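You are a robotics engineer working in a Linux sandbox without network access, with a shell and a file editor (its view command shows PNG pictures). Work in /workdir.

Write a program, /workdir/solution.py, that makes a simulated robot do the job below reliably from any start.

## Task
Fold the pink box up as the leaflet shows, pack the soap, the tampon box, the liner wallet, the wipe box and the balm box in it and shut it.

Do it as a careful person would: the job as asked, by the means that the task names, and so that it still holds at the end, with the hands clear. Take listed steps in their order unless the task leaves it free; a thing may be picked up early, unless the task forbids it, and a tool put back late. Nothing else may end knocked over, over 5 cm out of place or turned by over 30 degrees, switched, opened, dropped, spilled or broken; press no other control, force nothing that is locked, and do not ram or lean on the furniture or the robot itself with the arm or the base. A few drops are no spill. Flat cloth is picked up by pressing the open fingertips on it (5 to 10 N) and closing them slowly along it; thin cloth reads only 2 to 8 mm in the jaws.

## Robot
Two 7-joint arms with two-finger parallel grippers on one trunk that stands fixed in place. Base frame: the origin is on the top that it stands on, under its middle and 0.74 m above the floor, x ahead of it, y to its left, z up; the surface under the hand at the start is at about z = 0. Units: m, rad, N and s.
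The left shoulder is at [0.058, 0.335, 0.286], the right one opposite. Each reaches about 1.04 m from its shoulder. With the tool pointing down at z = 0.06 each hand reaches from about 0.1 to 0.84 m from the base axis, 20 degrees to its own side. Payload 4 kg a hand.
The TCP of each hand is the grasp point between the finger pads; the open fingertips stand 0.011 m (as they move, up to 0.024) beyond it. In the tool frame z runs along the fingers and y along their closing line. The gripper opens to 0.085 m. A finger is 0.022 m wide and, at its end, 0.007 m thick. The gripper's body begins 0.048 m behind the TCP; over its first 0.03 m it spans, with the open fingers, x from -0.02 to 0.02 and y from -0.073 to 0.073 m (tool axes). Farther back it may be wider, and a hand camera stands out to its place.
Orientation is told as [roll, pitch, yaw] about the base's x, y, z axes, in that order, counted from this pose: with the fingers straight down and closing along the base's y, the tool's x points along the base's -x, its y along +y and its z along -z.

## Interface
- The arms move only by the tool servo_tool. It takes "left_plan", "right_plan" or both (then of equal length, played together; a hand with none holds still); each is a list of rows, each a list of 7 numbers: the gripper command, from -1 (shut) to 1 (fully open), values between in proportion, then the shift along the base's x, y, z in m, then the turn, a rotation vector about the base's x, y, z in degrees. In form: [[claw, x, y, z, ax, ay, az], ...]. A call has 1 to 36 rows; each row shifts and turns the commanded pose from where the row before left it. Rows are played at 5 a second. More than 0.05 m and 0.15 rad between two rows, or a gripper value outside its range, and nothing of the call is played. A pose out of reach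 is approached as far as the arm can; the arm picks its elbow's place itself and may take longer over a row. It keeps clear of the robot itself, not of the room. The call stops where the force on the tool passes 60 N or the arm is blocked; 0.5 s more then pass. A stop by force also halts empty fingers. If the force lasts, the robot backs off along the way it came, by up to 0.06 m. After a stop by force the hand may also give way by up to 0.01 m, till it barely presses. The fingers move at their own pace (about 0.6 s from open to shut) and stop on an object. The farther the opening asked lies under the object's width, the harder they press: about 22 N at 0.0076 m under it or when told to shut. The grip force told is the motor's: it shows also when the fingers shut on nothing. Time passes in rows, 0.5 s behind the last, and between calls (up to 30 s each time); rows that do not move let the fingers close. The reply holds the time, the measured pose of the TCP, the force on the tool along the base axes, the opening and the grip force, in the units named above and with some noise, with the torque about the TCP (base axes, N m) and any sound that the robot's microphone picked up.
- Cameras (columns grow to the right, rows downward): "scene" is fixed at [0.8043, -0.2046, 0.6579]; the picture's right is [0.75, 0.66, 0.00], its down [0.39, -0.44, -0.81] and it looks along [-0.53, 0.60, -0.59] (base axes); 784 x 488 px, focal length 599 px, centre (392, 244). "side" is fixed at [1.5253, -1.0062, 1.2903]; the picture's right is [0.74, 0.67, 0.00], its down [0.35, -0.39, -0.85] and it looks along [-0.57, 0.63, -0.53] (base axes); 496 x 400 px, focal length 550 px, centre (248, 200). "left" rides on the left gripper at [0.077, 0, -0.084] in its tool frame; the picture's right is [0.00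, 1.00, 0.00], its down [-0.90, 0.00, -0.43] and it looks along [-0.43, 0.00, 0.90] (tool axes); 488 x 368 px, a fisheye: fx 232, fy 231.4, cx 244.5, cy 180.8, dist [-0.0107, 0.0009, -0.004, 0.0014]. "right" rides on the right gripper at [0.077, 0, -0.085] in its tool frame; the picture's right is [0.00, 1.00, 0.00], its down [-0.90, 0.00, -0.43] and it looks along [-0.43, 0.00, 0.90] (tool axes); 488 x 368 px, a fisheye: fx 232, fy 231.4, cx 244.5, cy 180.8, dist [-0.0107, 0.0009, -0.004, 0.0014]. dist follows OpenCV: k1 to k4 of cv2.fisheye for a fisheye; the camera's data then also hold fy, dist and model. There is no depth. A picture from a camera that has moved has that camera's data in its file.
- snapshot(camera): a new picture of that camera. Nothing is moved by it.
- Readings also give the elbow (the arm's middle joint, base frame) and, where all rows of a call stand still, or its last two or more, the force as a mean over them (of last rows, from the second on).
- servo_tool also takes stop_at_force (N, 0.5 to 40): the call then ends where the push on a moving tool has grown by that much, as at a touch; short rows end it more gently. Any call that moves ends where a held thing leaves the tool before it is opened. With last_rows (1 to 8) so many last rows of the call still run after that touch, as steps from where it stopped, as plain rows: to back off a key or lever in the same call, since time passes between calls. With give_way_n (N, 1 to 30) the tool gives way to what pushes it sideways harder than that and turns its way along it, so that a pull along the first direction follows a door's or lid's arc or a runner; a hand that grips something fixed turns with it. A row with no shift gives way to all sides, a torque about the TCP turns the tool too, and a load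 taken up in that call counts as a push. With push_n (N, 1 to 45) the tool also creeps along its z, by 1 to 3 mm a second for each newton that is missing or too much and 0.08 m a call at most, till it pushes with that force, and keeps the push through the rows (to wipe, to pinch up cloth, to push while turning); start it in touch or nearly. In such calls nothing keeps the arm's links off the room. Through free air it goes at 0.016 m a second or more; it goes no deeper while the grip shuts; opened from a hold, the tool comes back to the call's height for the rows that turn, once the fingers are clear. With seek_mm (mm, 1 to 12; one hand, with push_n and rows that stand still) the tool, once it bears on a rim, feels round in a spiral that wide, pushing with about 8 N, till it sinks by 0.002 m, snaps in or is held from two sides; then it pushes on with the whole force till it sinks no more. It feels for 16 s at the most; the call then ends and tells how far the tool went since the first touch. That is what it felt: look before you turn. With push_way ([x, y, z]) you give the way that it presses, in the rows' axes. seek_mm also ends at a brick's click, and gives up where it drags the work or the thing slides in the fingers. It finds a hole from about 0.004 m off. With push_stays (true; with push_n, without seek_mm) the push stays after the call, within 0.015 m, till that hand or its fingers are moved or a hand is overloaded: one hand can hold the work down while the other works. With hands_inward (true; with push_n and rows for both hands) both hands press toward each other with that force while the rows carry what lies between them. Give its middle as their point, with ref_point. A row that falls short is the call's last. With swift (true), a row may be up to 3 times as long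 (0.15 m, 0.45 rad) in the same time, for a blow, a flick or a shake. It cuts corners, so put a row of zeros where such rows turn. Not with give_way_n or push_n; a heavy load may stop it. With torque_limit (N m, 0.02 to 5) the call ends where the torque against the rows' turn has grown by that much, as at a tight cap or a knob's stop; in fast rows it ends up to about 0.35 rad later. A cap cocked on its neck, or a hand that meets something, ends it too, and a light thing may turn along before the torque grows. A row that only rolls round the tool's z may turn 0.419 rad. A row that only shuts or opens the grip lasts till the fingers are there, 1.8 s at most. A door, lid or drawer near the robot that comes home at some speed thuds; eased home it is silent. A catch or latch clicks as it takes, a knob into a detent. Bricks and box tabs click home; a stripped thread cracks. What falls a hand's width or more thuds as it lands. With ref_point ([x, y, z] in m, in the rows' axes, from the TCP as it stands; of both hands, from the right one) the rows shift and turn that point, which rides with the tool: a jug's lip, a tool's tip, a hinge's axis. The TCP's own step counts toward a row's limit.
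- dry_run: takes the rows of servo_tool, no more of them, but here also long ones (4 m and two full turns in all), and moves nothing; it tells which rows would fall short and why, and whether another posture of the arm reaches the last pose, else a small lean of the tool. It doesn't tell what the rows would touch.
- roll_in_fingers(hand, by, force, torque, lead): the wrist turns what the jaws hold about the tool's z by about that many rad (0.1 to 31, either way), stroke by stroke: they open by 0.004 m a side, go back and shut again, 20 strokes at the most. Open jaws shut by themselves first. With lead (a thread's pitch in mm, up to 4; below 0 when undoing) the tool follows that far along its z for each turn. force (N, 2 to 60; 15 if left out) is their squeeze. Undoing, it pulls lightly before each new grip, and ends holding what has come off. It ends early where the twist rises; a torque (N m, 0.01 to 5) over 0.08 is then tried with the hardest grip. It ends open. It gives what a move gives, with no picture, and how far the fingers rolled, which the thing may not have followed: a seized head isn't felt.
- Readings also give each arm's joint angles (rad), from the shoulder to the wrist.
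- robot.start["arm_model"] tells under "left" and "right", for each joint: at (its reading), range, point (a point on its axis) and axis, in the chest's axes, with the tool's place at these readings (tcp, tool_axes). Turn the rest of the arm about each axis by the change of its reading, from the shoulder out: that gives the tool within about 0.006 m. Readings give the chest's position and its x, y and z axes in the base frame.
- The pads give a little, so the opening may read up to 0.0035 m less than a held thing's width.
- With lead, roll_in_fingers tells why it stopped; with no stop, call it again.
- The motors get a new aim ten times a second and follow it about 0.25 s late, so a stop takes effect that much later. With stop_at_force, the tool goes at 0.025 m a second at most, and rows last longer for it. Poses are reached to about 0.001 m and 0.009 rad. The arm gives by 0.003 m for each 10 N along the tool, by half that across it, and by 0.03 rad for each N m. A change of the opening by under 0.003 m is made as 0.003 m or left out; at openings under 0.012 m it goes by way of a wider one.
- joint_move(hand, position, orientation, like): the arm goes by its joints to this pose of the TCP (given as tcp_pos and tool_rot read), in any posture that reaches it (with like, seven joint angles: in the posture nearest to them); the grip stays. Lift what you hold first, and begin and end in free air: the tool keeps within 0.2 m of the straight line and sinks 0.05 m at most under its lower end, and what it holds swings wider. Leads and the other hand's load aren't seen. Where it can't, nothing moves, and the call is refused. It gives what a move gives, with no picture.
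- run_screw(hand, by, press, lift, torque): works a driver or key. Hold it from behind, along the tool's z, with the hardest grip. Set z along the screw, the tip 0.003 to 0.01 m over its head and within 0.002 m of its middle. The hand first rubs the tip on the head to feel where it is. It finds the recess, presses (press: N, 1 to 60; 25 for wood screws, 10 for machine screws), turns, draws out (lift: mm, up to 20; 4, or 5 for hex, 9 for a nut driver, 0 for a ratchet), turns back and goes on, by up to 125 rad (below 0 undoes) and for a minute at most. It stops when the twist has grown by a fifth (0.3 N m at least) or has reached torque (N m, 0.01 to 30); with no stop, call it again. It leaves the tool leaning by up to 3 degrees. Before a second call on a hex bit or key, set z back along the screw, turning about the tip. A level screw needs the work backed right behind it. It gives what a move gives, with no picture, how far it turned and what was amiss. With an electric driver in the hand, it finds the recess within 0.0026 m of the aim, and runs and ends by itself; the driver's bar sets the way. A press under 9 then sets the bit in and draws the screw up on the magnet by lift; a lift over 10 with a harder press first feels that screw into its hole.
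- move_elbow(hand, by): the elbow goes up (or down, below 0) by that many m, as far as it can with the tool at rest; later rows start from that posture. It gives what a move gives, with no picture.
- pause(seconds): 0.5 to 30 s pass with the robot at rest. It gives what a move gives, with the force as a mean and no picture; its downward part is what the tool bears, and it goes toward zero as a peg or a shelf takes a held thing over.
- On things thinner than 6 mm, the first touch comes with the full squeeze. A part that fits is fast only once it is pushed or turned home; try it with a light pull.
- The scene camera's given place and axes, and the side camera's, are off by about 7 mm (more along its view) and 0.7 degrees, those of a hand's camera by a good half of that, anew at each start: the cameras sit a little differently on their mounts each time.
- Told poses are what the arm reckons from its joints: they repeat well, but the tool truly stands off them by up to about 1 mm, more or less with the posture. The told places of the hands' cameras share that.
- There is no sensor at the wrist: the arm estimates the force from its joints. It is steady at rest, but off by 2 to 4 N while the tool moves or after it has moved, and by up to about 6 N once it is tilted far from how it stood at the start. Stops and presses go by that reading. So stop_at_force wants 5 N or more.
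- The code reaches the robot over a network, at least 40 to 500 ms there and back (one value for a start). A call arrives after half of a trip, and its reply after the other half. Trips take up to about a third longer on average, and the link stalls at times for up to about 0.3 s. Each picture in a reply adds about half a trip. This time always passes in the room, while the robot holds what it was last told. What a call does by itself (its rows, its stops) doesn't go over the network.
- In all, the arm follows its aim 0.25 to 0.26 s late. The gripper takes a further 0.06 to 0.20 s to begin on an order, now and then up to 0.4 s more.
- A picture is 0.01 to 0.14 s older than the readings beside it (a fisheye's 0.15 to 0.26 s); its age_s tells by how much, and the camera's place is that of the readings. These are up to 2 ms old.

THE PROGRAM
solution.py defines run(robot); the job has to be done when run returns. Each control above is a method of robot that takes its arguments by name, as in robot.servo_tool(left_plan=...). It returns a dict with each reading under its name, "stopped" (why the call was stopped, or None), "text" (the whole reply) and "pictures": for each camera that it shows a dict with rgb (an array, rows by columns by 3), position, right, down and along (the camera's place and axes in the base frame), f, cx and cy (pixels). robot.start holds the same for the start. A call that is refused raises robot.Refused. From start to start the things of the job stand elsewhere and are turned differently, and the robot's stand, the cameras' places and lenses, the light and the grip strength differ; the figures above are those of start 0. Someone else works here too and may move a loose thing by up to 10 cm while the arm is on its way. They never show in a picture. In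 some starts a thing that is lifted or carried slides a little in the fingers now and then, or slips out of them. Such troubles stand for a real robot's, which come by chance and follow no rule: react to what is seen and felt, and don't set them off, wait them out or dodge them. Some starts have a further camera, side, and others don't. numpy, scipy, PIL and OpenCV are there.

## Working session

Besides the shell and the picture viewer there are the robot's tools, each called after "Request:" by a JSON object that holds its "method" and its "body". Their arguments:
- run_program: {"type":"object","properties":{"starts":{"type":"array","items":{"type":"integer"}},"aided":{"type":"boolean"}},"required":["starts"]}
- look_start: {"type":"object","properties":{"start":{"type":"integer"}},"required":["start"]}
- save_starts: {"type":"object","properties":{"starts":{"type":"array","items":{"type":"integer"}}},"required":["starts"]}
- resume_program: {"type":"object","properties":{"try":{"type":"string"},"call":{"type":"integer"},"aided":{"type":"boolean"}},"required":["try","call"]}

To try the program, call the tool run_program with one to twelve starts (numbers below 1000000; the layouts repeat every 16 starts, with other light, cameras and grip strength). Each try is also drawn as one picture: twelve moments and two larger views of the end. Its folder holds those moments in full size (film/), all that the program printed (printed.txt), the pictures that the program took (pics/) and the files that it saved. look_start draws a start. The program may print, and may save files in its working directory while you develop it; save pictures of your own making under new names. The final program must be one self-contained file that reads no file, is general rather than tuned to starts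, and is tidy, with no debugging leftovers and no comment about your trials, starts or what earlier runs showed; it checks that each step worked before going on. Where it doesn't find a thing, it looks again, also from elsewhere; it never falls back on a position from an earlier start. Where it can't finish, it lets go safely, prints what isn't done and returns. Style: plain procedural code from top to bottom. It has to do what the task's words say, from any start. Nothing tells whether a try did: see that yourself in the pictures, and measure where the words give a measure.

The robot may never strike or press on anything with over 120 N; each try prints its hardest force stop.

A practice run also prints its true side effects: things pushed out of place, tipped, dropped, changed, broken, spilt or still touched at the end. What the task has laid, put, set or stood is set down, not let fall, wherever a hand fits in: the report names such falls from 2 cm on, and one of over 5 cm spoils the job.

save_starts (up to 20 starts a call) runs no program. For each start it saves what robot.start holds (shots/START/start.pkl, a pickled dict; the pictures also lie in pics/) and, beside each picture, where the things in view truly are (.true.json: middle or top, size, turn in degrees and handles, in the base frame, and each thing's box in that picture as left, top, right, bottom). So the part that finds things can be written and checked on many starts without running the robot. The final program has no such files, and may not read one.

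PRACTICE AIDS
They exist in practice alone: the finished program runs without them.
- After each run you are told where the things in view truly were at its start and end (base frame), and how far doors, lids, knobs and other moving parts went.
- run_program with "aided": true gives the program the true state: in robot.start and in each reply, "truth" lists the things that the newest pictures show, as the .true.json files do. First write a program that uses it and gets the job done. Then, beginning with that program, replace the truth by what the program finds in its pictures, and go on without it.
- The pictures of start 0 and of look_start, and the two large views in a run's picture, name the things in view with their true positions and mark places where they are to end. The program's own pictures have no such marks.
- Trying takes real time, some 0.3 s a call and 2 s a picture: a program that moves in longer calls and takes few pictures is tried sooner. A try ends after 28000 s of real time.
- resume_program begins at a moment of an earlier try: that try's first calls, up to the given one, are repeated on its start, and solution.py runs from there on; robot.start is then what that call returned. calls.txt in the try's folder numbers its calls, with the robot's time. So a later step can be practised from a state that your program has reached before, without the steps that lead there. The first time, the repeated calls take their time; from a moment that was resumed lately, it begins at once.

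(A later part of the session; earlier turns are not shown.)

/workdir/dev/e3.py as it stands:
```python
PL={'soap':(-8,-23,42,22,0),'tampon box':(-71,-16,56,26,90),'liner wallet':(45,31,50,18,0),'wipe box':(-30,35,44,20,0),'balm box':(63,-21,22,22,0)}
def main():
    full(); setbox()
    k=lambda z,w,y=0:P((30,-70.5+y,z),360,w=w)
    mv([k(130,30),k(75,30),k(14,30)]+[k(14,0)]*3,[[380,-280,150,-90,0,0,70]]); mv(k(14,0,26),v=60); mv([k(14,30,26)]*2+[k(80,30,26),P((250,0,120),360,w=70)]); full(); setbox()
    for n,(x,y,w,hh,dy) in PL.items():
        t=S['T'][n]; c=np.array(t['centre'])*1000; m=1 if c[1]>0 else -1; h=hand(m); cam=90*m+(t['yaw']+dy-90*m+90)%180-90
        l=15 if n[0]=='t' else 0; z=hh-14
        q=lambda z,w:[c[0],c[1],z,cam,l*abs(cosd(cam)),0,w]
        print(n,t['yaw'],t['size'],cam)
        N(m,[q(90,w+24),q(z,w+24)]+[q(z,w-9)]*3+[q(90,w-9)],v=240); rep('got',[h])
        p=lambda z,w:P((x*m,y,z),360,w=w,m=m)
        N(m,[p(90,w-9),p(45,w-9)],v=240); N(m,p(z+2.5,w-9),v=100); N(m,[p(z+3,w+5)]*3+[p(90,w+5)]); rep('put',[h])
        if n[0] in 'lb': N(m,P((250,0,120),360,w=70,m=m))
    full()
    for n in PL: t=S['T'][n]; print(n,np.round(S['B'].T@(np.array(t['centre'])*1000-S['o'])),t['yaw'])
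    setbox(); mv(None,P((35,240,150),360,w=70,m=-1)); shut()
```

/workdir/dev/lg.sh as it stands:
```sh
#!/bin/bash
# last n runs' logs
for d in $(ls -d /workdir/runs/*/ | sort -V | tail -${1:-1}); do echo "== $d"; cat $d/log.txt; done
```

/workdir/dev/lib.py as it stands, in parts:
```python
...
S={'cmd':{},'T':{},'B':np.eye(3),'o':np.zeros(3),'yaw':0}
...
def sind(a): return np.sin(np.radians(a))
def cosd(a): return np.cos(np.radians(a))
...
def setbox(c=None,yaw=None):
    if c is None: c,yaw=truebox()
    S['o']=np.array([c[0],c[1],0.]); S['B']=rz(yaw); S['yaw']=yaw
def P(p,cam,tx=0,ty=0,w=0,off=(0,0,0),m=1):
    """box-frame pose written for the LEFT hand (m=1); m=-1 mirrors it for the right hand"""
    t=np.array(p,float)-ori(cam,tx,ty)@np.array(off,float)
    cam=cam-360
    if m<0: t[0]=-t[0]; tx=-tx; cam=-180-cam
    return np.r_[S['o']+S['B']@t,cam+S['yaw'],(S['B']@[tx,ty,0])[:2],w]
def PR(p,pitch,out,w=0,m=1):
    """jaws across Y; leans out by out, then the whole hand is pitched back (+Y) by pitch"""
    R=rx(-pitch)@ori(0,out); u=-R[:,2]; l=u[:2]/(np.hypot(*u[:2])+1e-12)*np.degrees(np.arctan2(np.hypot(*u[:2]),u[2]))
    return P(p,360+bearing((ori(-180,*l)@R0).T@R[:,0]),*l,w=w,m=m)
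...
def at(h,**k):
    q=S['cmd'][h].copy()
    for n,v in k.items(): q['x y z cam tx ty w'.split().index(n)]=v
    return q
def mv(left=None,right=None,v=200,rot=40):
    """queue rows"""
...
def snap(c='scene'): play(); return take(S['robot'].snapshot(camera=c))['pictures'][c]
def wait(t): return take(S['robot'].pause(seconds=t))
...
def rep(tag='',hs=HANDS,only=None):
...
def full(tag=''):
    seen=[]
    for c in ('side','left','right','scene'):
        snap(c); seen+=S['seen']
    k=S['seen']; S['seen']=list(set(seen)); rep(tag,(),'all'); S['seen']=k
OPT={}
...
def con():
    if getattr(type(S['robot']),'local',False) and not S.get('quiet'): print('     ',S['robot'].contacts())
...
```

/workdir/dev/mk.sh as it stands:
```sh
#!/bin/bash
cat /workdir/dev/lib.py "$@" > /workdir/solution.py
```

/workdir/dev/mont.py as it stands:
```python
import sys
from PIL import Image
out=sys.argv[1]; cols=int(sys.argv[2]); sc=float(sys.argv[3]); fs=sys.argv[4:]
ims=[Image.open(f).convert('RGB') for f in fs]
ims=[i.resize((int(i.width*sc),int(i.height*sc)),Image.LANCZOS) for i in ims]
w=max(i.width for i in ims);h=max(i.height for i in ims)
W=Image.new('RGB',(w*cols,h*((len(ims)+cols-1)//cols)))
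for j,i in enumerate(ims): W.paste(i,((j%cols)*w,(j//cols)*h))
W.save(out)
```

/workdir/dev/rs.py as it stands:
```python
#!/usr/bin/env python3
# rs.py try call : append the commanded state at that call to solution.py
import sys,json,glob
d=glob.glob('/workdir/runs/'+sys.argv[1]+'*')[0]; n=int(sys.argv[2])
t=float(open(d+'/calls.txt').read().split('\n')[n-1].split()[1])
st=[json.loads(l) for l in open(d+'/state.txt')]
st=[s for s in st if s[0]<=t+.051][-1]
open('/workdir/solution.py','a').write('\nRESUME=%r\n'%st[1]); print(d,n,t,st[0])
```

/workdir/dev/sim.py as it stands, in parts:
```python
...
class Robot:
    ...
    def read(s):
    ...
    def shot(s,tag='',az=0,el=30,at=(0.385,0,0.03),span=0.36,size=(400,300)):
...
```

View /tmp/film.png

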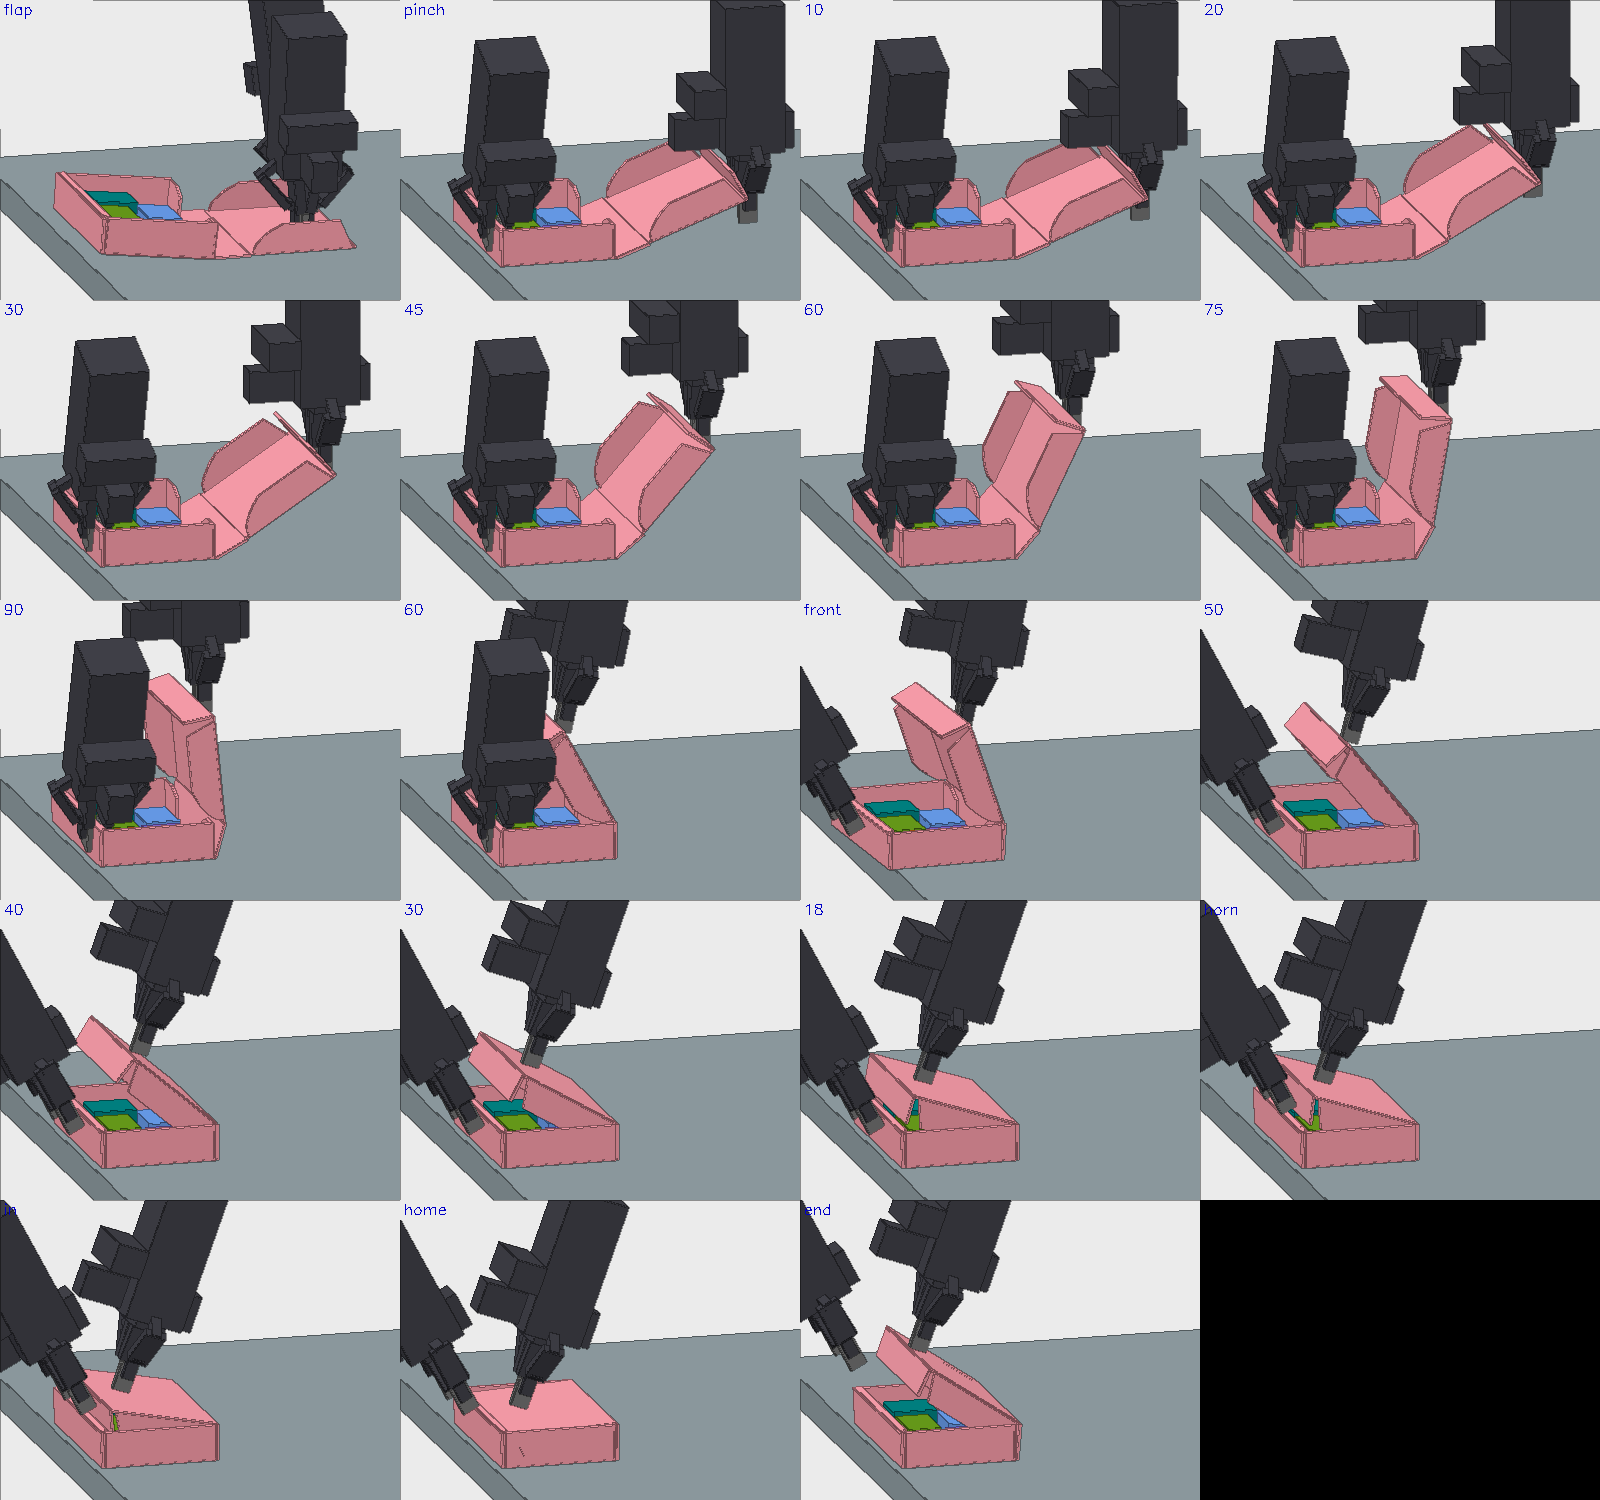

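```bash
cd /workdir; cat > dev/s3.py <<'E'
def lidpt(e,u,d=1.5): return 74-u*cosd(e)+d*sind(e),46.5+u*sind(e)+d*cosd(e)
def shut():
    O=lambda k,v:float(OPT.get(k,v)); U=O('u',70); E=O('e',13)
    k=lambda z,w:PR((62,-70.5,z),0,20,w)
    f=lambda y,z,l=0:P((0,y,z),270,0,l,off=(11,0,0),m=-1)
    mv([k(75,28),k(40,28)],[f(266,120),f(266,60)],v=240); mv(k(14,28),f(266,20),v=120)
    mv([k(14,0)]*4,f(264,5)); rep('pinch'); shot('pinch')
    mv(None,[f(74+181*cosd(a),183*sind(a)-22) for a in (10,20,30,45,60)],v=150); rep('60',['right'])
    mv(None,[f(121,152,4),f(76,145,12)],v=150); rep('90',['right'])
    def b(e,d=0,u=U):
        l=min(36,12+(95-e)*.8); return f(*lidpt(e,u,1.5+d+22*max(0,sind(l-e))),l)
    mv(None,[b(80,0,95),b(70,0,90),b(58,0,90)],v=150); rep('58'); shot('58'); con()
    g=lambda y,z,l=0,w=70:P((0,y+O('dy',0),z),270,0,-l,w,off=(-11,0,0))
    mv([k(14,28),k(14,28),k(66,28),P((40,-115,70),320,10,-14,50),g(-110,45,28),g(-104,36,28)],rot=42); rep('front'); shot('front')
    mv(g(-74,36,28),v=80); rep('stop')
    for e,u in ((50,86),(40,80),(28,U+8)): mv(None,b(e,-1,u),v=120); rep(str(e)); shot(str(e))
    snap('left'); U+=10
    mv([g(-100,46,14,30),g(-104,46,0,0)],[b(26,-1,U),b(E,-2,U)]); rep('down'); shot('down')
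    for e,y,z in ((E,-90,48),(E+2,-82,52),(E+4,-72,52),(E+5,-59,52)):
        mv(g(y,z,0,0),b(e,-2,U),v=50); rep('push'); shot('push')
    con()
    for e,d in ((14,-4),(8,-4),(3,-4)):
        mv(None,b(e,d,U),v=50); rep('in'); shot('in')
    con()
    mv([g(-75,53,0,0),g(-75,85,0,0),g(-40,85,0,0)]); mv(g(-40,44,0,0),b(0,0,U),v=60); rep('home'); shot('home')
    mv(at('left',z=120),at('right',z=120)); rep('off'); wait(1); full('end'); shot('end'); con()
E
cat > /tmp/t4.py <<'E'
def main():
    snap(); setbox(); S['view']=dict(az=85,el=10,at=(.36,0,.11),span=.45)
    mv(at('left',x=400,y=110),at('right',x=150,y=-40)); shut()
E
python3 dev/sim.py dev/s3.py /tmp/t4.py load=lid packed=1 rev=1 mufin=.35 | cut -c1-200 | tail -n +4; for o in mufin=.6 mufin=.9 "mufin=.5 dy=3" "mufin=.5 dy=-3"; do python3 dev/sim.py dev/s3.py /tmp/t4.py load=lid packed=1 rev=1 $o | grep ' end '; done
```

```text
[5|11s] 58 L(62 -73 14.4)e(0.5 -2.2 0.6)f(1 -4 1)w9 R(0 38 118.2)e(-0.0 1.9 1.0)f(0 3 2)w0 box(0 -2 1 y0.7 t0) BW=81 LW=95
      {'front wall/leftaf': 26.7, 'leftbf/inner wall': 23.0, 'lid/rightbf': 2.4}
[6|16s] front L(0 -114 30.9)e(0.4 -0.5 0.3)f(1 -1 1)w69 R(0 38 117.8)e(-0.1 1.1 0.6)f(0 2 1)w0 box(3 -14 1 y5.8 t0) FW=87 WT=79 IW=80 BW=79 LID=38 FL=48
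[7|16s] stop L(0 -87 30.9)e(0.1 -3.2 0.2)f(0 -6 1)w69 R(0 38 117.7)e(0.0 1.1 0.5)f(0 2 1)w0 box(7 0 1 y0.3 t0) BW=84
[8|17s] 50 L(0 -86 30.8)e(0.0 -2.8 0.2)f(0 -5 0)w69 R(0 29 107.6)e(0.1 1.4 1.3)f(0 3 3)w0 box(7 0 1 y0.2 t0) BW=89 LID=41
[9|18s] 40 L(0 -86 30.8)e(0.0 -2.7 0.2)f(0 -5 0)w69 R(0 23 93.6)e(0.1 1.4 1.7)f(0 2 4)w0 box(7 0 1 y0.2 t0) BW=90 LID=48
[10|18s] 28 L(0 -86 30.8)e(0.0 -2.6 0.1)f(0 -5 0)w69 R(0 17 82.1)e(0.1 1.6 2.3)f(0 3 6)w0 box(7 0 1 y0.2 t0) LID=59
[12|19s] down L(0 -115 45.7)e(0.0 0.1 -0.3)f(0 0 -1)w0 R(0 9 68.1)e(0.1 2.1 2.2)f(0 4 5)w0 box(7 0 1 y0.2 t0) LID=75
[13|20s] push L(0 -103 47.6)e(-0.0 -1.7 -0.4)f(0 -3 -1)w0 R(0 9 68.0)e(0.0 1.9 2.1)f(0 3 5)w0 box(7 0 1 y0.2 t0) FL=49
[14|21s] push L(0 -97 51.1)e(-0.0 -3.7 -0.9)f(0 -7 -2)w0 R(0 10 71.0)e(0.0 2.7 3.2)f(0 5 8)w0 box(7 0 1 y0.2 t0) BW=89 LID=74 FL=59
[15|21s] push L(0 -88 51.2)e(-0.1 -4.9 -0.8)f(0 -9 -2)w0 R(0 12 73.4)e(0.0 3.2 3.6)f(0 6 9)w0 box(7 0 1 y0.2 t0) BW=87 FL=74
[16|22s] push L(0 -76 51.0)e(-0.1 -5.6 -1.0)f(0 -10 -3)w0 R(0 13 75.4)e(0.0 3.7 4.7)f(0 7 11)w0 box(7 0 1 y0.2 t0) LID=71 FL=94
      {'lid/rightaf': 6.3, 'lid/rightbf': 6.6, 'leftaf/lid flap': 4.5, 'leftbf/lid flap': 4.5, 'left lid wing/left back ear': 1.8, 'right lid wing/right back ear': 1.8}
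[17|23s] in L(0 -75 51.1)e(-0.1 -4.7 -0.9)f(0 -9 -2)w0 R(0 10 68.8)e(0.0 2.9 3.9)f(0 5 9)w0 box(7 0 1 y0.2 t0) LID=78 LW=94 FL=96
[18|23s] in L(0 -74 51.2)e(-0.0 -4.3 -0.8)f(0 -8 -2)w0 R(0 9 66.7)e(0.0 3.9 7.8)f(0 7 19)w0 box(7 0 1 y0.2 t0) WT=81 LID=79
[19|24s] in L(0 -74 51.2)e(-0.0 -3.6 -0.8)f(0 -7 -2)w0 R(0 7 62.6)e(0.0 3.9 9.0)f(0 7 22)w0 box(7 0 1 y0.2 t0) WT=84 IW=83 LID=83 FL=98
      {'inner wall/lid flap': 6.2, 'lid/rightaf': 10.6, 'lid/rightbf': 10.8, 'leftaf/lid flap': 3.6, 'leftbf/lid flap': 3.6, 'left lid wing/left back ear': 3.0, 'right lid wing/right back ear': 3.0}
[20|26s] home L(0 -55 45.0)e(-0.0 -3.8 1.0)f(0 -7 2)w0 R(0 5 56.0)e(0.0 2.8 1.2)f(0 5 3)w0 box(7 0 1 y0.2 t0) FW=88 WT=88 IW=88 BW=89 LID=92 FL=91
[21|27s] off L(0 -54 114.3)e(-0.0 -3.3 -5.7)f(0 -6 -14)w0 R(0 5 125.2)e(0.0 3.0 4.8)f(0 5 11)w0 box(7 0 1 y0.2 t0)
[26|27s] end box(7 0 1 y0.2 t0) LS=90 RS=90 LFE=90 RFE=90 LBE=90 RBE=90 FW=88 WT=88 IW=88 BW=89 LID=92 LW=93 RW=93 FL=91
      {'inner wall/lid flap': 5.5, 'left lid wing/left back ear': 2.8, 'right lid wing/right back ear': 2.8, 'leftb/rightb': 13.5}
real 8s
[26|27s] end box(0 -5 1 y0.2 t0) LS=91 RS=91 LFE=90 RFE=90 LBE=142 RBE=134 FW=87 WT=80 IW=80 BW=63 LID=81 LW=124 RW=131 FL=50
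[26|27s] end box(-2 2 1 y-1.4 t0) LS=89 RS=89 LFE=90 RFE=90 LBE=157 RBE=157 FW=87 WT=80 IW=80 BW=49 LID=89 LW=106 RW=106 FL=49
[26|27s] end box(4 3 1 y0.2 t0) LS=90 RS=90 LFE=90 RFE=90 LBE=90 RBE=90 FW=88 WT=89 IW=88 BW=89 LID=92 LW=93 RW=93 FL=91
[26|27s] end box(4 -2 1 y1.3 t0) LS=90 RS=90 LFE=90 RFE=90 LBE=90 RBE=90 FW=88 WT=88 IW=88 BW=89 LID=92 LW=93 RW=93 FL=91
```

```bash
cd /workdir; python3 - <<'E'
s=open('dev/s3.py').read()
s=s.replace("[f(121,152,4),f(76,145,12)]","[f(121,154,4),f(75,158,12)]")
s=s.replace("[b(80,0,95),b(70,0,90),b(58,0,90)]","[b(80,0,112),b(70,0,114),b(58,0,116)]")
s=s.replace("((50,86),(40,80),(28,U+8))","((50,117),(40,117),(28,116))")
s=s.replace("snap('left'); U+=10","snap('left')")
s=s.replace("mv([g(-75,53,0,0),g(-75,85,0,0),g(-40,85,0,0)]); mv(g(-40,44,0,0),b(0,0,U),v=60)","mv([g(-80,53,0,0)],v=100); mv(g(-130,70,20,0),b(1,-2,112)); mv(None,b(0,-6,112),v=50)")
open('dev/s3.py','w').write(s)
E
python3 dev/sim.py dev/s3.py /tmp/t4.py load=lid packed=1 rev=1 mufin=.9 | cut -c1-200 | tail -n +4; for o in mufin=.6 mufin=.3 "mufin=.5 dy=4" "mufin=.5 dy=-4" "mucard=.3" "mutab=.35 mucard=.35"; do python3 dev/sim.py dev/s3.py /tmp/t4.py load=lid packed=1 rev=1 $o | grep ' end '; done
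```

```text
[5|11s] 58 L(62 -73 15.2)e(0.4 -2.1 1.4)f(1 -4 3)w9 R(0 25 139.6)e(0.0 2.1 0.4)f(0 4 1)w0 box(-1 -2 1 y0.8 t0) BW=74 LID=51 LW=95
      {'front wall/leftaf': 26.7, 'leftbf/inner wall': 22.1, 'lid/rightbf': 1.9}
[6|16s] front L(0 -114 30.9)e(0.4 -0.5 0.3)f(1 -1 1)w69 R(0 23 139.9)e(-0.2 0.8 0.7)f(0 1 2)w0 box(4 -11 1 y6.2 t0) FW=87 WT=79 IW=80 BW=73 LID=49 RW=89 FL=44
[7|16s] stop L(0 -87 31.0)e(-0.1 -2.9 0.3)f(0 -5 1)w69 R(0 24 139.5)e(0.1 0.9 0.3)f(0 2 1)w0 box(6 3 2 y3.8 t0) BW=78 LID=48
[8|17s] 50 L(0 -86 30.9)e(-0.1 -2.4 0.2)f(0 -4 1)w69 R(1 10 130.6)e(0.5 1.7 0.7)f(1 3 2)w0 box(5 4 1 y3.9 t0) BW=82 LID=51
[9|18s] 40 L(0 -86 30.8)e(-0.1 -2.3 0.2)f(0 -4 0)w69 R(1 -5 116.7)e(0.6 1.4 1.1)f(1 2 3)w0 box(5 4 1 y3.9 t0) BW=85 LID=57
[10|18s] 28 L(0 -86 30.8)e(-0.1 -2.1 0.1)f(0 -4 0)w69 R(1 -17 99.2)e(0.7 1.0 1.5)f(1 2 4)w0 box(5 4 1 y3.8 t0) BW=87 LID=66 RW=90
[12|19s] down L(0 -115 45.7)e(-0.1 0.1 -0.3)f(0 0 -1)w0 R(0 15 66.6)e(0.3 -1.1 2.8)f(1 -2 7)w0 box(5 4 1 y3.9 t0) BW=88 LID=79
[13|20s] push L(0 -102 47.7)e(-0.1 -0.6 -0.3)f(0 -1 -1)w0 R(0 16 66.1)e(0.3 -0.9 2.4)f(0 -2 6)w0 box(5 4 1 y3.9 t0)
[14|21s] push L(0 -96 51.5)e(-0.2 -2.9 -0.5)f(0 -5 -1)w0 R(0 17 68.0)e(0.2 -0.3 2.7)f(0 -1 7)w0 box(5 4 1 y3.9 t0) LID=78 FL=50
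[15|21s] push L(0 -88 51.5)e(-0.3 -4.7 -0.5)f(-1 -9 -1)w0 R(0 18 70.5)e(0.2 0.5 3.6)f(0 1 9)w0 box(5 5 1 y3.9 t0) LID=75 LW=94 FL=67
[16|22s] push L(0 -76 51.2)e(-0.5 -5.9 -0.8)f(-1 -11 -2)w0 R(0 20 72.6)e(0.1 1.7 4.9)f(0 3 12)w0 box(6 5 1 y3.9 t0) BW=87 LID=73 RW=91 FL=86
      {'back wall/left back ear': 0.2, 'back wall/right back ear': 0.2, 'lid/rightaf': 2.9, 'lid/rightbf': 9.7, 'leftaf/lid flap': 5.4, 'leftbf/lid flap': 4.0, 'left lid wing/left back ear': 4.1, 'rig
[17|23s] in L(0 -76 49.9)e(-0.4 -5.7 -2.1)f(-1 -10 -5)w0 R(0 20 71.6)e(0.1 3.5 9.1)f(0 6 22)w0 box(6 6 1 y3.9 t0)
[18|23s] in L(0 -76 49.1)e(-0.3 -5.8 -2.9)f(-1 -10 -7)w0 R(0 20 70.6)e(0.1 4.9 13.1)f(0 9 31)w0 box(6 6 1 y3.9 t0) LID=75
[19|24s] in L(0 -76 50.3)e(-0.2 -5.5 -1.7)f(0 -10 -4)w0 R(0 19 68.6)e(0.1 5.4 15.5)f(0 10 37)w0 box(6 6 1 y3.9 t0) LID=77
      {'wall top/lid flap': 8.9, 'inner wall/lid flap': 1.1, 'lid/rightaf': 15.8, 'lid/rightbf': 22.2, 'leftaf/lid flap': 4.9, 'leftbf/lid flap': 2.6, 'left lid wing/left back ear': 2.4, 'right lid wi
[20|26s] home L(0 -140 66.0)e(0.0 0.5 -0.3)f(0 1 -1)w0 R(0 -21 58.0)e(0.2 8.1 9.7)f(0 15 23)w0 box(5 -25 1 y3.5 t0) BW=91 LID=85 FL=34
[21|26s] off L(0 -140 119.6)e(0.0 0.3 -0.4)f(0 1 -1)w0 R(0 -28 119.6)e(0.1 0.9 -0.4)f(0 2 -1)w0 box(6 -38 2 y2.2 t0) BW=81 LID=54 FL=44
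[26|27s] end box(6 -38 2 y2.2 t0) LS=90 RS=90 LFE=90 RFE=90 LBE=90 RBE=90 FW=87 WT=80 IW=79 BW=81 LID=54 LW=93 RW=92 FL=45
      {'lid/rightbf': 0.8, 'left lid wing/left back ear': 1.5, 'right lid wing/right back ear': 1.5}
real 7s
[26|27s] end box(8 -28 1 y1.6 t0) LS=90 RS=90 LFE=90 RFE=90 LBE=90 RBE=90 FW=87 WT=80 IW=79 BW=83 LID=56 LW=93 RW=93 FL=50
[26|27s] end box(8 1 1 y0.3 t0) LS=90 RS=90 LFE=90 RFE=90 LBE=90 RBE=90 FW=88 WT=88 IW=88 BW=89 LID=93 LW=93 RW=93 FL=91
[26|27s] end box(7 5 1 y0.7 t0) LS=90 RS=90 LFE=90 RFE=90 LBE=90 RBE=90 FW=88 WT=89 IW=89 BW=89 LID=93 LW=93 RW=93 FL=90
[26|27s] end box(5 -31 1 y2.8 t0) LS=90 RS=90 LFE=90 RFE=90 LBE=90 RBE=90 FW=87 WT=80 IW=79 BW=82 LID=55 LW=93 RW=93 FL=50
[26|27s] end box(11 -42 7 y2.1 t7) LS=90 RS=90 LFE=90 RFE=90 LBE=90 RBE=90 FW=87 WT=80 IW=79 BW=79 LID=52 LW=93 RW=92 FL=50
[26|27s] end box(5 -77 3 y-0.5 t10) LS=90 RS=90 LFE=90 RFE=90 LBE=90 RBE=90 FW=87 WT=80 IW=80 BW=62 LID=53 LW=93 RW=93 FL=42
```

```bash
cd /workdir; cat > dev/s3.py <<'E'
def lidpt(e,u,d=1.5): return 74-u*cosd(e)+d*sind(e),46.5+u*sind(e)+d*cosd(e)
def shut():
    O=lambda k,v:float(OPT.get(k,v)); U=O('u',72); E=O('e',13)
    k=lambda z,w,y=0:PR((55,-70.5+y,z),0,22,w)
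    f=lambda y,z,l=0:P((0,y,z),270,0,l,off=(11,0,0),m=-1)
    mv([k(75,28),k(40,28)],[f(266,120),f(266,60)],v=240); mv(k(14,28),f(266,20),v=120)
    mv([k(14,0)]*4,f(264,5)); rep('pinch'); shot('pinch')
    mv(None,[f(74+181*cosd(a),max(5,183*sind(a)-36)) for a in (12,20,30,45,60)],v=150); rep('60',['right'])
    mv(None,[f(121,142,0),f(76,149,8)],v=150); rep('90',['right'])
    def b(e,d=0,u=U):
        l=min(36,8+(90-e)*.8); return f(*lidpt(e,u,1.5+d+22*max(0,sind(l-e))),l)
    mv(None,[b(80,0,108),b(70,0,113),b(60,0,117)],v=150); rep('60'); shot('60'); con()
    g=lambda y,z,l=0,w=0:P((0,y+O('dy',0),z),270,0,-l,w,off=(-11,0,0))
    mv([k(14,25,-3),k(14,50,-15),k(14,50,-15),k(66,50,-15),P((40,-125,70),320,10,-14,60),g(-115,45,28,70),g(-104,36,28,70)],rot=42); rep('front'); shot('front')
    mv(g(-75,36,28,70),v=80); rep('stop')
    for e,u in ((50,120),(40,121),(28,121)): mv(None,b(e,-1,u),v=120); rep(str(e)); shot(str(e))
    snap('left')
    mv([g(-100,46,14,30),g(-104,46)],[b(26,-1),b(E,-2)]); rep('down'); shot('down')
    for e,y,z,l in ((E,-90,48,0),(E+2,-80,52,0),(E+4,-68,54,4),(E+5,-59,58,10),(E+5,-50,60,14)):
        mv(g(y,z,l),b(e,-2),v=50); rep('push'); shot('push')
    con()
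    for e,d,y in ((13,-4,-50),(7,-4,-55),(2,-4,-62)):
        mv(g(y,58,14),b(e,d),v=50); rep('in'); shot('in')
    con()
    mv([g(-78,60,14),g(-75,85,14),g(-38,85,14)]); mv(g(-38,49,14),b(3,0),v=60); rep('home'); shot('home')
    mv(at('left',z=120),at('right',z=120)); rep('off'); wait(1); full('end'); shot('end'); con()
E
python3 dev/sim.py dev/s3.py /tmp/t4.py load=lid packed=1 rev=1 mufin=.9 | cut -c1-160 | tail -n +3 | grep -v '{'; nproc; for o in mufin=.6 mufin=.3 "mufin=.5 dy=4" "mufin=.5 dy=-4" "mucard=.3" "mutab=.35 mucard=.35"; do (python3 dev/sim.py dev/s3.py /tmp/t4.py load=lid packed=1 rev=1 $o | grep ' end ' | sed "s/^/$o /") & done; wait
```

```text
[4|10s] 90 R(0 89 147.4)e(-0.3 1.8 -0.0)f(-1 3 0)w0 box(0 -3 1 y0.6 t0) BW=47 LID=56 FL=40
[5|11s] 60 L(55 -73 15.3)e(0.5 -3.0 1.5)f(1 -5 4)w9 R(0 30 144.4)e(-0.1 4.2 1.7)f(0 8 4)w0 box(-1 -3 4 y0.8 t2) LBE=119 RBE=122 BW=62 LID=60
[6|15s] front L(0 -114 30.9)e(0.4 -0.6 0.3)f(1 -1 1)w69 R(0 28 143.7)e(0.0 1.5 1.0)f(0 3 2)w0 box(-1 -8 3 y0.4 t1) LBE=112 RBE=113 FW=87 WT=80 IW=80 BW=63 LID=5
[7|16s] stop L(0 -90 31.0)e(0.1 -4.9 0.4)f(0 -9 1)w69 R(0 28 143.7)e(0.1 2.1 0.9)f(0 4 2)w0 box(-1 -4 3 y0.1 t2) LBE=113 RBE=117 FW=90
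[8|17s] 50 L(0 -90 30.9)e(0.1 -5.2 0.2)f(0 -9 1)w69 R(0 13 138.2)e(0.1 6.8 5.9)f(0 12 14)w0 box(-1 -4 4 y0.1 t2) LS=92 RS=91 LBE=125 RBE=148 WT=85 IW=85 BW=69 L
[9|17s] 40 L(0 -89 31.0)e(0.1 -4.6 0.3)f(0 -8 1)w69 R(0 -6 120.2)e(0.2 3.9 2.0)f(0 7 5)w0 box(-1 -4 3 y0.1 t1) LBE=119 RBE=147 WT=83 IW=83 BW=74 LID=66 LW=135 R
[10|18s] 28 L(0 -89 30.9)e(0.1 -4.1 0.3)f(0 -7 1)w69 R(0 -19 101.9)e(0.2 2.7 1.9)f(0 5 5)w0 box(-1 -3 1 y0.1 t0) RS=89 LBE=117 RBE=155 BW=79 LID=73 LW=150 RW=12
[12|19s] down L(0 -115 45.7)e(-0.1 0.1 -0.3)f(0 0 -1)w0 R(0 13 68.5)e(0.1 -1.6 4.3)f(0 -3 10)w0 box(0 -2 1 y0.2 t0) LBE=95 RBE=167 FW=88 WT=80 IW=80 BW=69 LID=9
[13|20s] push L(0 -102 47.7)e(-0.1 -0.6 -0.3)f(0 -1 -1)w0 R(0 13 67.7)e(0.1 -1.3 3.6)f(0 -2 9)w0 box(0 -2 1 y0.2 t0) LBE=97
[14|21s] push L(0 -92 51.7)e(-0.1 -0.5 -0.3)f(0 -1 -1)w0 R(0 14 68.3)e(0.1 -1.1 2.4)f(0 -2 6)w0 box(0 -2 1 y0.2 t0) RW=108
[15|22s] push L(0 -83 52.8)e(-0.1 -3.8 -0.5)f(0 -7 -1)w0 R(0 17 70.8)e(0.0 1.5 3.3)f(0 3 8)w0 box(0 -2 1 y0.2 t0) LBE=95 BW=66 LW=170 FL=51
[16|22s] push L(0 -76 55.0)e(-0.1 -5.7 -1.0)f(0 -10 -2)w0 R(0 20 72.9)e(0.0 3.9 4.7)f(0 7 11)w0 box(0 -2 1 y0.2 t0) LBE=92 RBE=166 BW=64 FL=58
[17|23s] push L(0 -68 55.5)e(-0.1 -7.4 -1.8)f(0 -13 -4)w0 R(0 23 74.6)e(0.0 6.2 6.5)f(0 11 15)w0 box(0 -2 1 y0.2 t0) LBE=91 BW=61 LW=168 FL=67
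[18|23s] in L(0 -68 52.7)e(-0.1 -7.4 -2.6)f(0 -13 -6)w0 R(0 23 72.9)e(0.0 8.3 10.9)f(0 15 26)w0 box(0 -2 1 y0.2 t0) BW=60 LID=98 LW=169
[19|24s] in L(0 -74 52.1)e(-0.0 -8.2 -3.2)f(0 -15 -8)w0 R(0 22 68.9)e(0.0 9.8 12.1)f(0 18 29)w0 box(0 -2 1 y0.2 t0) LBE=89 BW=58 LID=103 LW=174 FL=52
[20|25s] in L(0 -81 52.4)e(-0.0 -7.8 -2.9)f(0 -14 -7)w0 R(0 21 63.7)e(0.0 9.4 11.5)f(0 17 28)w0 box(0 -2 1 y0.2 t0) RBE=170 BW=57 LID=109 LW=178 RW=107 FL=31
[21|26s] home L(0 -52 57.8)e(-0.1 -3.7 11.4)f(0 -7 27)w0 R(0 12 58.1)e(0.0 0.5 0.9)f(0 1 2)w0 box(0 -2 1 y0.2 t0) LBE=115 RBE=173 BW=66 LW=175 RW=103 FL=23
[22|27s] off L(0 -49 119.9)e(-0.0 -0.1 -0.1)f(0 0 0)w0 R(0 12 119.6)e(0.0 0.3 -0.4)f(0 1 -1)w0 box(0 -2 1 y0.2 t0) LS=90 RBE=163 BW=60 LID=85 LW=144 RW=104 FL=4
[27|27s] end box(0 -2 1 y0.2 t0) LS=90 RS=89 LFE=90 RFE=90 LBE=115 RBE=163 FW=88 WT=81 IW=81 BW=59 LID=85 LW=144 RW=104 FL=42
real 12s
2
mufin=.3 [27|27s] end box(0 -3 1 y-0.1 t0) LS=90 RS=90 LFE=90 RFE=90 LBE=90 RBE=90 FW=88 WT=86 IW=86 BW=89 LID=91 LW=95 RW=101 FL=96
mucard=.3 [27|27s] end box(0 -4 2 y-0.3 t0) LS=91 RS=89 LFE=90 RFE=90 LBE=114 RBE=159 FW=87 WT=80 IW=80 BW=56 LID=80 LW=136 RW=104 FL=38
mufin=.5 dy=4 [27|27s] end LS=91 RS=89 LFE=90 RFE=90 LBE=95 RBE=163 FW=87 WT=80 IW=80 BW=67 LID=75 LW=149 RW=104 FL=54
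mufin=.5 dy=-4 [27|27s] end box(0 -7 1 y-0.1 t0) LS=91 RS=89 LFE=90 RFE=90 LBE=115 RBE=157 FW=88 WT=81 IW=81 BW=52 LID=84 LW=136 RW=105 FL=30
mufin=.6 [27|27s] end box(0 -3 1 y-0.1 t0) LS=90 RS=89 LFE=90 RFE=90 LBE=115 RBE=158 FW=88 WT=81 IW=81 BW=53 LID=84 LW=138 RW=105 FL=46
mutab=.35 mucard=.35 [27|27s] end box(0 -5 1 y-1.3 t0) LS=91 RS=89 LFE=90 RFE=89 LBE=114 RBE=159 FW=87 WT=80 IW=80 BW=58 LID=78 LW=136 RW=104 FL=15
```

```bash
cd /workdir; grep -E "bent|level|\] 45|pinch|\] 93|up |flat" runs/022_start4/log.txt | cut -c1-200; python3 - <<'E'
s=open('dev/s3.py').read()
s=s.replace("f(74+181*cosd(a),max(5,183*sind(a)-36)) for a in (12,20,30,45,60)]","f(74+184*cosd(a),184*sind(a)-26+a/8) for a in (10,20,30,40,50,60)]")
s=s.replace("[f(121,142,0),f(76,149,8)]","[f(74+184*cosd(a),184*sind(a)-26+a/8) for a in (70,80,90)]")
s=s.replace("[b(80,0,108),b(70,0,113),b(60,0,117)]","[b(80,0,123),b(70,0,124),b(60,0,125)]").replace("((50,120),(40,121),(28,121))","((50,125),(40,125),(28,123))").replace("8+(90-e)*.8","(90-e)*.8")
open('dev/s3.py','w').write(s)
E
for o in mufin=.9 mufin=.6 mufin=.3 "mufin=.5 dy=4" "mufin=.5 dy=-4" "mucard=.3" "mutab=.35 mucard=.35"; do (python3 dev/sim.py dev/s3.py /tmp/t4.py load=lid packed=1 rev=1 $o | grep -E ' end |\] 90|stop' | sed -E "s/ [LR]\([^ ]* [^ ]* [^ ]* [^ ]* [^ ]* [^ ]* [^ ]*//g; s/^/$o /") ; done
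```

```text
[5|162s] bent L(31 -15 115.8)e(1.4 0.0 2.3)f(0 1 2)w10 box(-1 26 57 y-0.2 t46) FW=90 BW=42 LID=4
[6|166s] level L(31 -71 13.2)e(0.6 -0.3 1.4)f(0 1 1)w10 BW=13 LID=-0
[7|168s] 45 L(31 -81 13.1)e(0.7 -1.1 1.2)f(2 0 -1)w10 box(-1 -23 55 y-0.0 t45) FW=90
[10|175s] pinch L(30 -81 12.9)e(0.5 -0.8 1.1)f(2 0 -1)w10 R(-35 125 268.5)e(0.4 -1.1 -0.5)f(-1 1 0)w3 box(-1 -23 55 y0.1 t45)
[11|177s] 93 L(30 -72 12.8)e(0.3 -1.8 1.0)f(1 -2 -1)w9 R(-35 64 191.8)e(0.3 -0.6 -0.3)f(-3 1 0)w3 box(-2 -1 3 y-0.1 t1) BW=84 LID=10 FL=-2
[12|178s] up L(30 -73 12.8)e(0.5 -2.3 1.0)f(0 -2 0)w9 R(-35 16 181.9)e(0.4 0.4 -1.2)f(-1 4 1)w3 box(-2 -2 4 y0.1 t1) RBE=90 FW=90 BW=91 LID=21 FL=-10
[13|181s] flat L(30 -71 13.6)e(0.4 -0.9 1.8)f(1 1 -1)w10 R(-34 257 6.2)e(0.8 -1.1 7.8)f(-5 1 28)w3 box(-2 0 2 y-0.3 t0) RBE=89 FW=90 LID=0 FL=90
mufin=.9 [4|11s] 90 box(-1 -3 1 y0.5 t0) BW=62 LID=36 FL=45
mufin=.9 [7|17s] stop BW=80
mufin=.9 [27|28s] end box(-1 14 2 y0.3 t0) LS=90 RS=90 LFE=90 RFE=90 LBE=89 RBE=89 FW=87 WT=80 IW=80 BW=83 LID=56 LW=93 RW=93 FL=73
mufin=.6 [4|11s] 90 box(0 -2 2 y0.6 t0) BW=64 LID=34 FL=46
mufin=.6 [7|17s] stop BW=86
mufin=.6 [27|28s] end LS=90 RS=90 LFE=90 RFE=90 LBE=90 RBE=90 FW=88 WT=87 IW=87 BW=89 LID=92 LW=93 RW=93 FL=93
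mufin=.3 [4|11s] 90 box(-1 -2 1 y0.7 t0) BW=68 FL=46
mufin=.3 [7|17s] stop BW=90
mufin=.3 [27|28s] end LS=90 RS=90 LFE=90 RFE=90 LBE=90 RBE=90 FW=88 WT=86 IW=87 BW=89 LID=91 LW=93 RW=93 FL=95
mufin=.5 dy=4 [4|11s] 90 box(0 -2 2 y0.6 t0) BW=64 LID=33 FL=46
mufin=.5 dy=4 [7|17s] stop box(0 3 2 y0.0 t0) BW=88
mufin=.5 dy=4 [27|28s] end box(0 4 1 y0.0 t0) LS=90 RS=90 LFE=90 RFE=90 LBE=90 RBE=90 FW=88 WT=87 IW=87 BW=89 LID=91 LW=93 RW=93 FL=95
mufin=.5 dy=-4 [4|11s] 90 box(0 -2 2 y0.6 t0) BW=64 LID=33 FL=46
mufin=.5 dy=-4 [7|17s] stop box(0 -5 1 y-0.2 t0)
mufin=.5 dy=-4 [27|28s] end box(0 -4 1 y-0.1 t0) LS=90 RS=90 LFE=90 RFE=90 LBE=90 RBE=90 FW=88 WT=88 IW=88 BW=89 LID=92 LW=93 RW=93 FL=93
mucard=.3 [4|11s] 90 box(0 -3 1 y0.5 t0) BW=63 LID=35 FL=46
mucard=.3 [7|17s] stop BW=84
mucard=.3 [27|28s] end box(0 1 1 y-0.0 t0) LS=90 RS=90 LFE=90 RFE=90 LBE=90 RBE=90 FW=88 WT=87 IW=88 BW=89 LID=92 LW=93 RW=93 FL=93
mutab=.35 mucard=.35 [4|11s] 90 box(-1 -2 1 y0.7 t0) BW=63 LID=35 FL=46
mutab=.35 mucard=.35 [7|17s] stop box(0 0 3 y-0.0 t1) BW=84
mutab=.35 mucard=.35 [27|28s] end box(0 2 1 y-0.0 t0) LS=90 RS=90 LFE=90 RFE=90 LBE=90 RBE=90 FW=88 WT=88 IW=88 BW=89 LID=92 LW=93 RW=93 FL=92
```

```bash
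cd /workdir; sed -i 's/mv(None,P((35,240,150),360,w=70,m=-1)); shut()/mv(None,P((0,240,150),270,m=-1)); shut()/' dev/e3.py; dev/mk.sh dev/s3.py dev/e3.py; dev/rs.py 022 91
```

```text
/workdir/runs/022_start4 91 221.1 221.1
```

Request:
{"method": "resume_program", "body": {"try": "022_start4", "call": 91, "aided": true}}

```text
start 4: the program ran to its end; ended at 316 s after 50 calls; force stops 0; side effects: none; picture: runs/026_start4/film.png
truly, at the start (base frame, m): pink box middle [0.314, 0.242, 0.002], turned 99.0 degrees; soap middle [0.338, -0.088, 0.011], turned 148.0 degrees; pink box inside top [0.312, 0.241, 0.003], turned 99.0 degrees; tampon box middle [0.165, -0.156, 0.013], turned 158.0 degrees; liner wallet middle [0.315, 0.014, 0.009], turned -71.0 degrees; wipe box middle [0.405, 0.599, 0.01], turned -3.0 degrees; balm box middle [0.336, 0.46, 0.011], turned 140.0 degrees; pink box left side middle [0.334, 0.109, 0.002], turned to 0.0 degrees (shut 90.0, open 0.0); pink box left front ear middle [0.432, 0.124, 0.002], turned to -0.0 degrees (shut 90.0, open 0.0); pink box right front ear middle [0.392, 0.389, 0.002], turned to -0.0 degrees (shut 90.0, open 0.0); pink box left back ear middle [0.239, 0.095, 0.002], turned to 0.0 degrees (shut 90.0, open 0.0); pink box right side middle [0.294, 0.374, 0.002], turned to 0.0 degrees (shut 90.0, open 0.0); pink box left lid wing middle [0.144, 0.091, 0.002], turned to 0.0 degrees (shut 90.0, open 0.0); pink box front wall middle [0.41, 0.256, 0.002], turned to -0.0 degrees (shut 90.0, open 0.0); pink box wall top middle [0.435, 0.26, 0.002], turned to -0.0 degrees (shut 90.0, open 0.0); pink box inner wall middle [0.46, 0.264, 0.002], turned to -0.0 degrees (shut 90.0, open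 0.0)
truly, at the end (base frame, m): pink box lid middle [0.372, -0.005, 0.045], turned to 94.2 degrees (shut 90.0, open 0.0); pink box wall top middle [0.45, -0.004, 0.047], turned to 89.3 degrees (shut 90.0, open 0.0); pink box lid flap middle [0.442, -0.004, 0.024], turned to 85.4 degrees (shut 90.0, open 0.0); pink box inner wall middle [0.446, -0.004, 0.025], turned to 89.8 degrees (shut 90.0, open 0.0); pink box front wall middle [0.453, -0.004, 0.024], turned to 89.3 degrees (shut 90.0, open 0.0); pink box back wall middle [0.304, -0.005, 0.024], turned to 87.4 degrees (shut 90.0, open 0.0); pink box left lid wing middle [0.375, -0.109, 0.028], turned to 100.0 degrees (shut 90.0, open 0.0); pink box right lid wing middle [0.374, 0.1, 0.028], turned to 96.7 degrees (shut 90.0, open 0.0); pink box left side middle [0.379, -0.116, 0.024], turned to 89.5 degrees (shut 90.0, open 0.0); pink box right side middle [0.379, 0.107, 0.024], turned to 89.5 degrees (shut 90.0, open 0.0)
truly, parts that move: pink box left side turns from 90 (shut) to 0 (open) degrees: 0 at the start, 0 to 89.5 on the way, 89.5 at the end; pink box left front ear turns from 90 (shut) to 0 (open) degrees: -0 at the start, -0 to -0 on the way, -0 at the end; pink box right front ear turns from 90 (shut) to 0 (open) degrees: -0 at the start, -0 to 89.6 on the way, 89.6 at the end; pink box left back ear turns from 90 (shut) to 0 (open) degrees: 0 at the start, 0 to 90.1 on the way, 89.4 at the end; pink box right side turns from 90 (shut) to 0 (open) degrees: 0 at the start, 0 to 89.5 on the way, 89.5 at the end; pink box left lid wing turns from 90 (shut) to 0 (open) degrees: 0 at the start, 0 to 100.1 on the way, 100 at the end; pink box front wall turns from 90 (shut) to 0 (open) degrees: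 -0 at the start, -0 to 90 on the way, 89.3 at the end; pink box wall top turns from 90 (shut) to 0 (open) degrees: -0 at the start, -0 to 90.6 on the way, 89.3 at the end
```

```bash
cd /workdir; dev/lg.sh | tail -n +25 | cut -c1-200
```

```text
[25|288s] pinch L(57 -74 14.4)e(1.9 -3.6 0.6)f(0 -2 0)w10 R(-2 276 4.9)e(-2.4 1.0 -0.1)f(-1 2 1)w0 box(-1 -4 2 y0.3 t0) IW=90 FL=72
[26|291s] 60 R(-2 177 141.4)e(-1.8 -0.5 0.5)f(-2 2 0)w0 LID=10 FL=52
[27|293s] 90 R(-2 86 168.8)e(-2.4 0.5 -0.5)f(-3 1 2)w0 LID=14
[28|294s] 60 L(56 -73 14.4)e(1.5 -2.2 0.6)f(0 -1 1)w10 R(-2 24 150.9)e(-1.9 1.2 -0.2)f(-2 1 2)w0 box(-1 -2 2 y0.0 t1) RBE=90 LID=28
[29|299s] front L(1 -115 31.5)e(0.7 -1.6 0.7)f(1 -1 0)w70 R(-2 24 150.7)e(-2.1 1.1 -0.4)f(-3 1 2)w0 box(0 -21 2 y1.1 t0) BW=90 LID=20
[30|300s] stop L(1 -86 31.2)e(1.3 -1.6 0.4)f(1 -3 0)w70 R(-2 24 150.5)e(-2.3 1.5 -0.6)f(-3 1 2)w0 box(0 1 5 y-0.1 t2) WT=89 LID=27
[31|301s] 50 L(1 -86 31.0)e(1.3 -1.4 0.2)f(1 -2 1)w70 R(-2 4 136.9)e(-2.2 1.0 0.2)f(-1 0 1)w0 box(0 1 4 y-0.1 t2) LID=39
[32|302s] 40 L(1 -86 31.0)e(1.4 -1.3 0.2)f(2 -1 1)w70 R(-3 -12 121.7)e(-2.5 0.4 0.9)f(-2 0 2)w0 LID=49
[33|302s] 28 L(1 -86 31.0)e(1.4 -1.3 0.2)f(1 -1 0)w70 R(-2 -23 100.2)e(-2.4 0.7 -0.7)f(-1 1 4)w0 LID=62
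[35|304s] down L(1 -116 46.4)e(1.0 -1.1 0.4)f(-1 -1 0)w0 R(-2 16 64.1)e(-2.0 1.6 -0.0)f(-2 1 2)w0 LBE=90 LID=78
[36|305s] push L(1 -103 48.7)e(1.4 -2.2 0.7)f(0 -1 -1)w0 R(-2 16 64.3)e(-2.0 1.3 0.2)f(-2 1 2)w0
[37|306s] push L(1 -94 52.4)e(1.4 -2.9 0.4)f(1 -5 -3)w0 R(-2 17 67.5)e(-2.1 1.8 1.7)f(-1 3 8)w0 LID=74 FL=68
[38|307s] push L(2 -83 53.3)e(1.7 -4.0 0.1)f(0 -5 -2)w0 R(-2 18 69.6)e(-2.0 1.9 2.1)f(-3 4 8)w0 LID=72 FL=87
[39|308s] push L(2 -73 55.7)e(1.9 -2.7 -0.3)f(2 -4 -5)w0 R(-2 19 71.4)e(-1.8 2.2 3.1)f(-3 5 11)w0 LID=70 FL=103
[40|309s] push L(2 -64 56.8)e(1.9 -2.8 -0.5)f(0 -5 -3)w0 R(-2 18 69.9)e(-2.0 1.9 1.6)f(-2 3 9)w0 BW=89 LID=72 FL=118
[41|310s] in L(2 -65 53.7)e(1.8 -4.3 -1.6)f(0 -5 -4)w0 R(-2 17 67.4)e(-1.8 2.6 5.2)f(-3 6 16)w0 BW=91 LID=74 FL=120
[42|310s] in L(3 -70 52.8)e(2.7 -4.6 -2.5)f(2 -6 -7)w0 R(-2 16 63.2)e(-1.7 3.1 6.3)f(-5 7 22)w0 LID=78 FL=115
[43|311s] in L(1 -74 55.5)e(0.9 -1.3 0.2)f(0 0 -1)w0 R(-2 12 52.2)e(-2.2 0.4 -0.2)f(0 1 3)w0 LID=92 FL=88
[44|313s] home L(1 -50 46.9)e(1.3 -1.6 0.6)f(0 0 0)w0 R(-2 12 57.0)e(-1.8 0.1 -0.3)f(-1 -1 2)w0 BW=87 LID=94 FL=85
[45|314s] off L(1 -50 120.7)e(1.4 -1.5 0.7)f(1 0 0)w0 R(-2 12 120.1)e(-2.2 0.4 0.1)f(0 -1 0)w0
[50|316s] end LS=90 RS=90 LBE=89 RBE=89 FW=89 WT=89 IW=90 BW=87 LID=94 LW=100 RW=97 FL=85
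```

```bash
cd /workdir
cp dev/s3.py dev/s3_ok026.py; ls runs/026_start4/pics | tail -8; cd runs/026_start4/pics; python3 /workdir/dev/mont.py /tmp/m.png 3 0.8 $(ls *.png | tail -5)
```

```text
181_side.json
181_side.png
182_left.json
182_left.png
183_right.json
183_right.png
184_scene.json
184_scene.png
```

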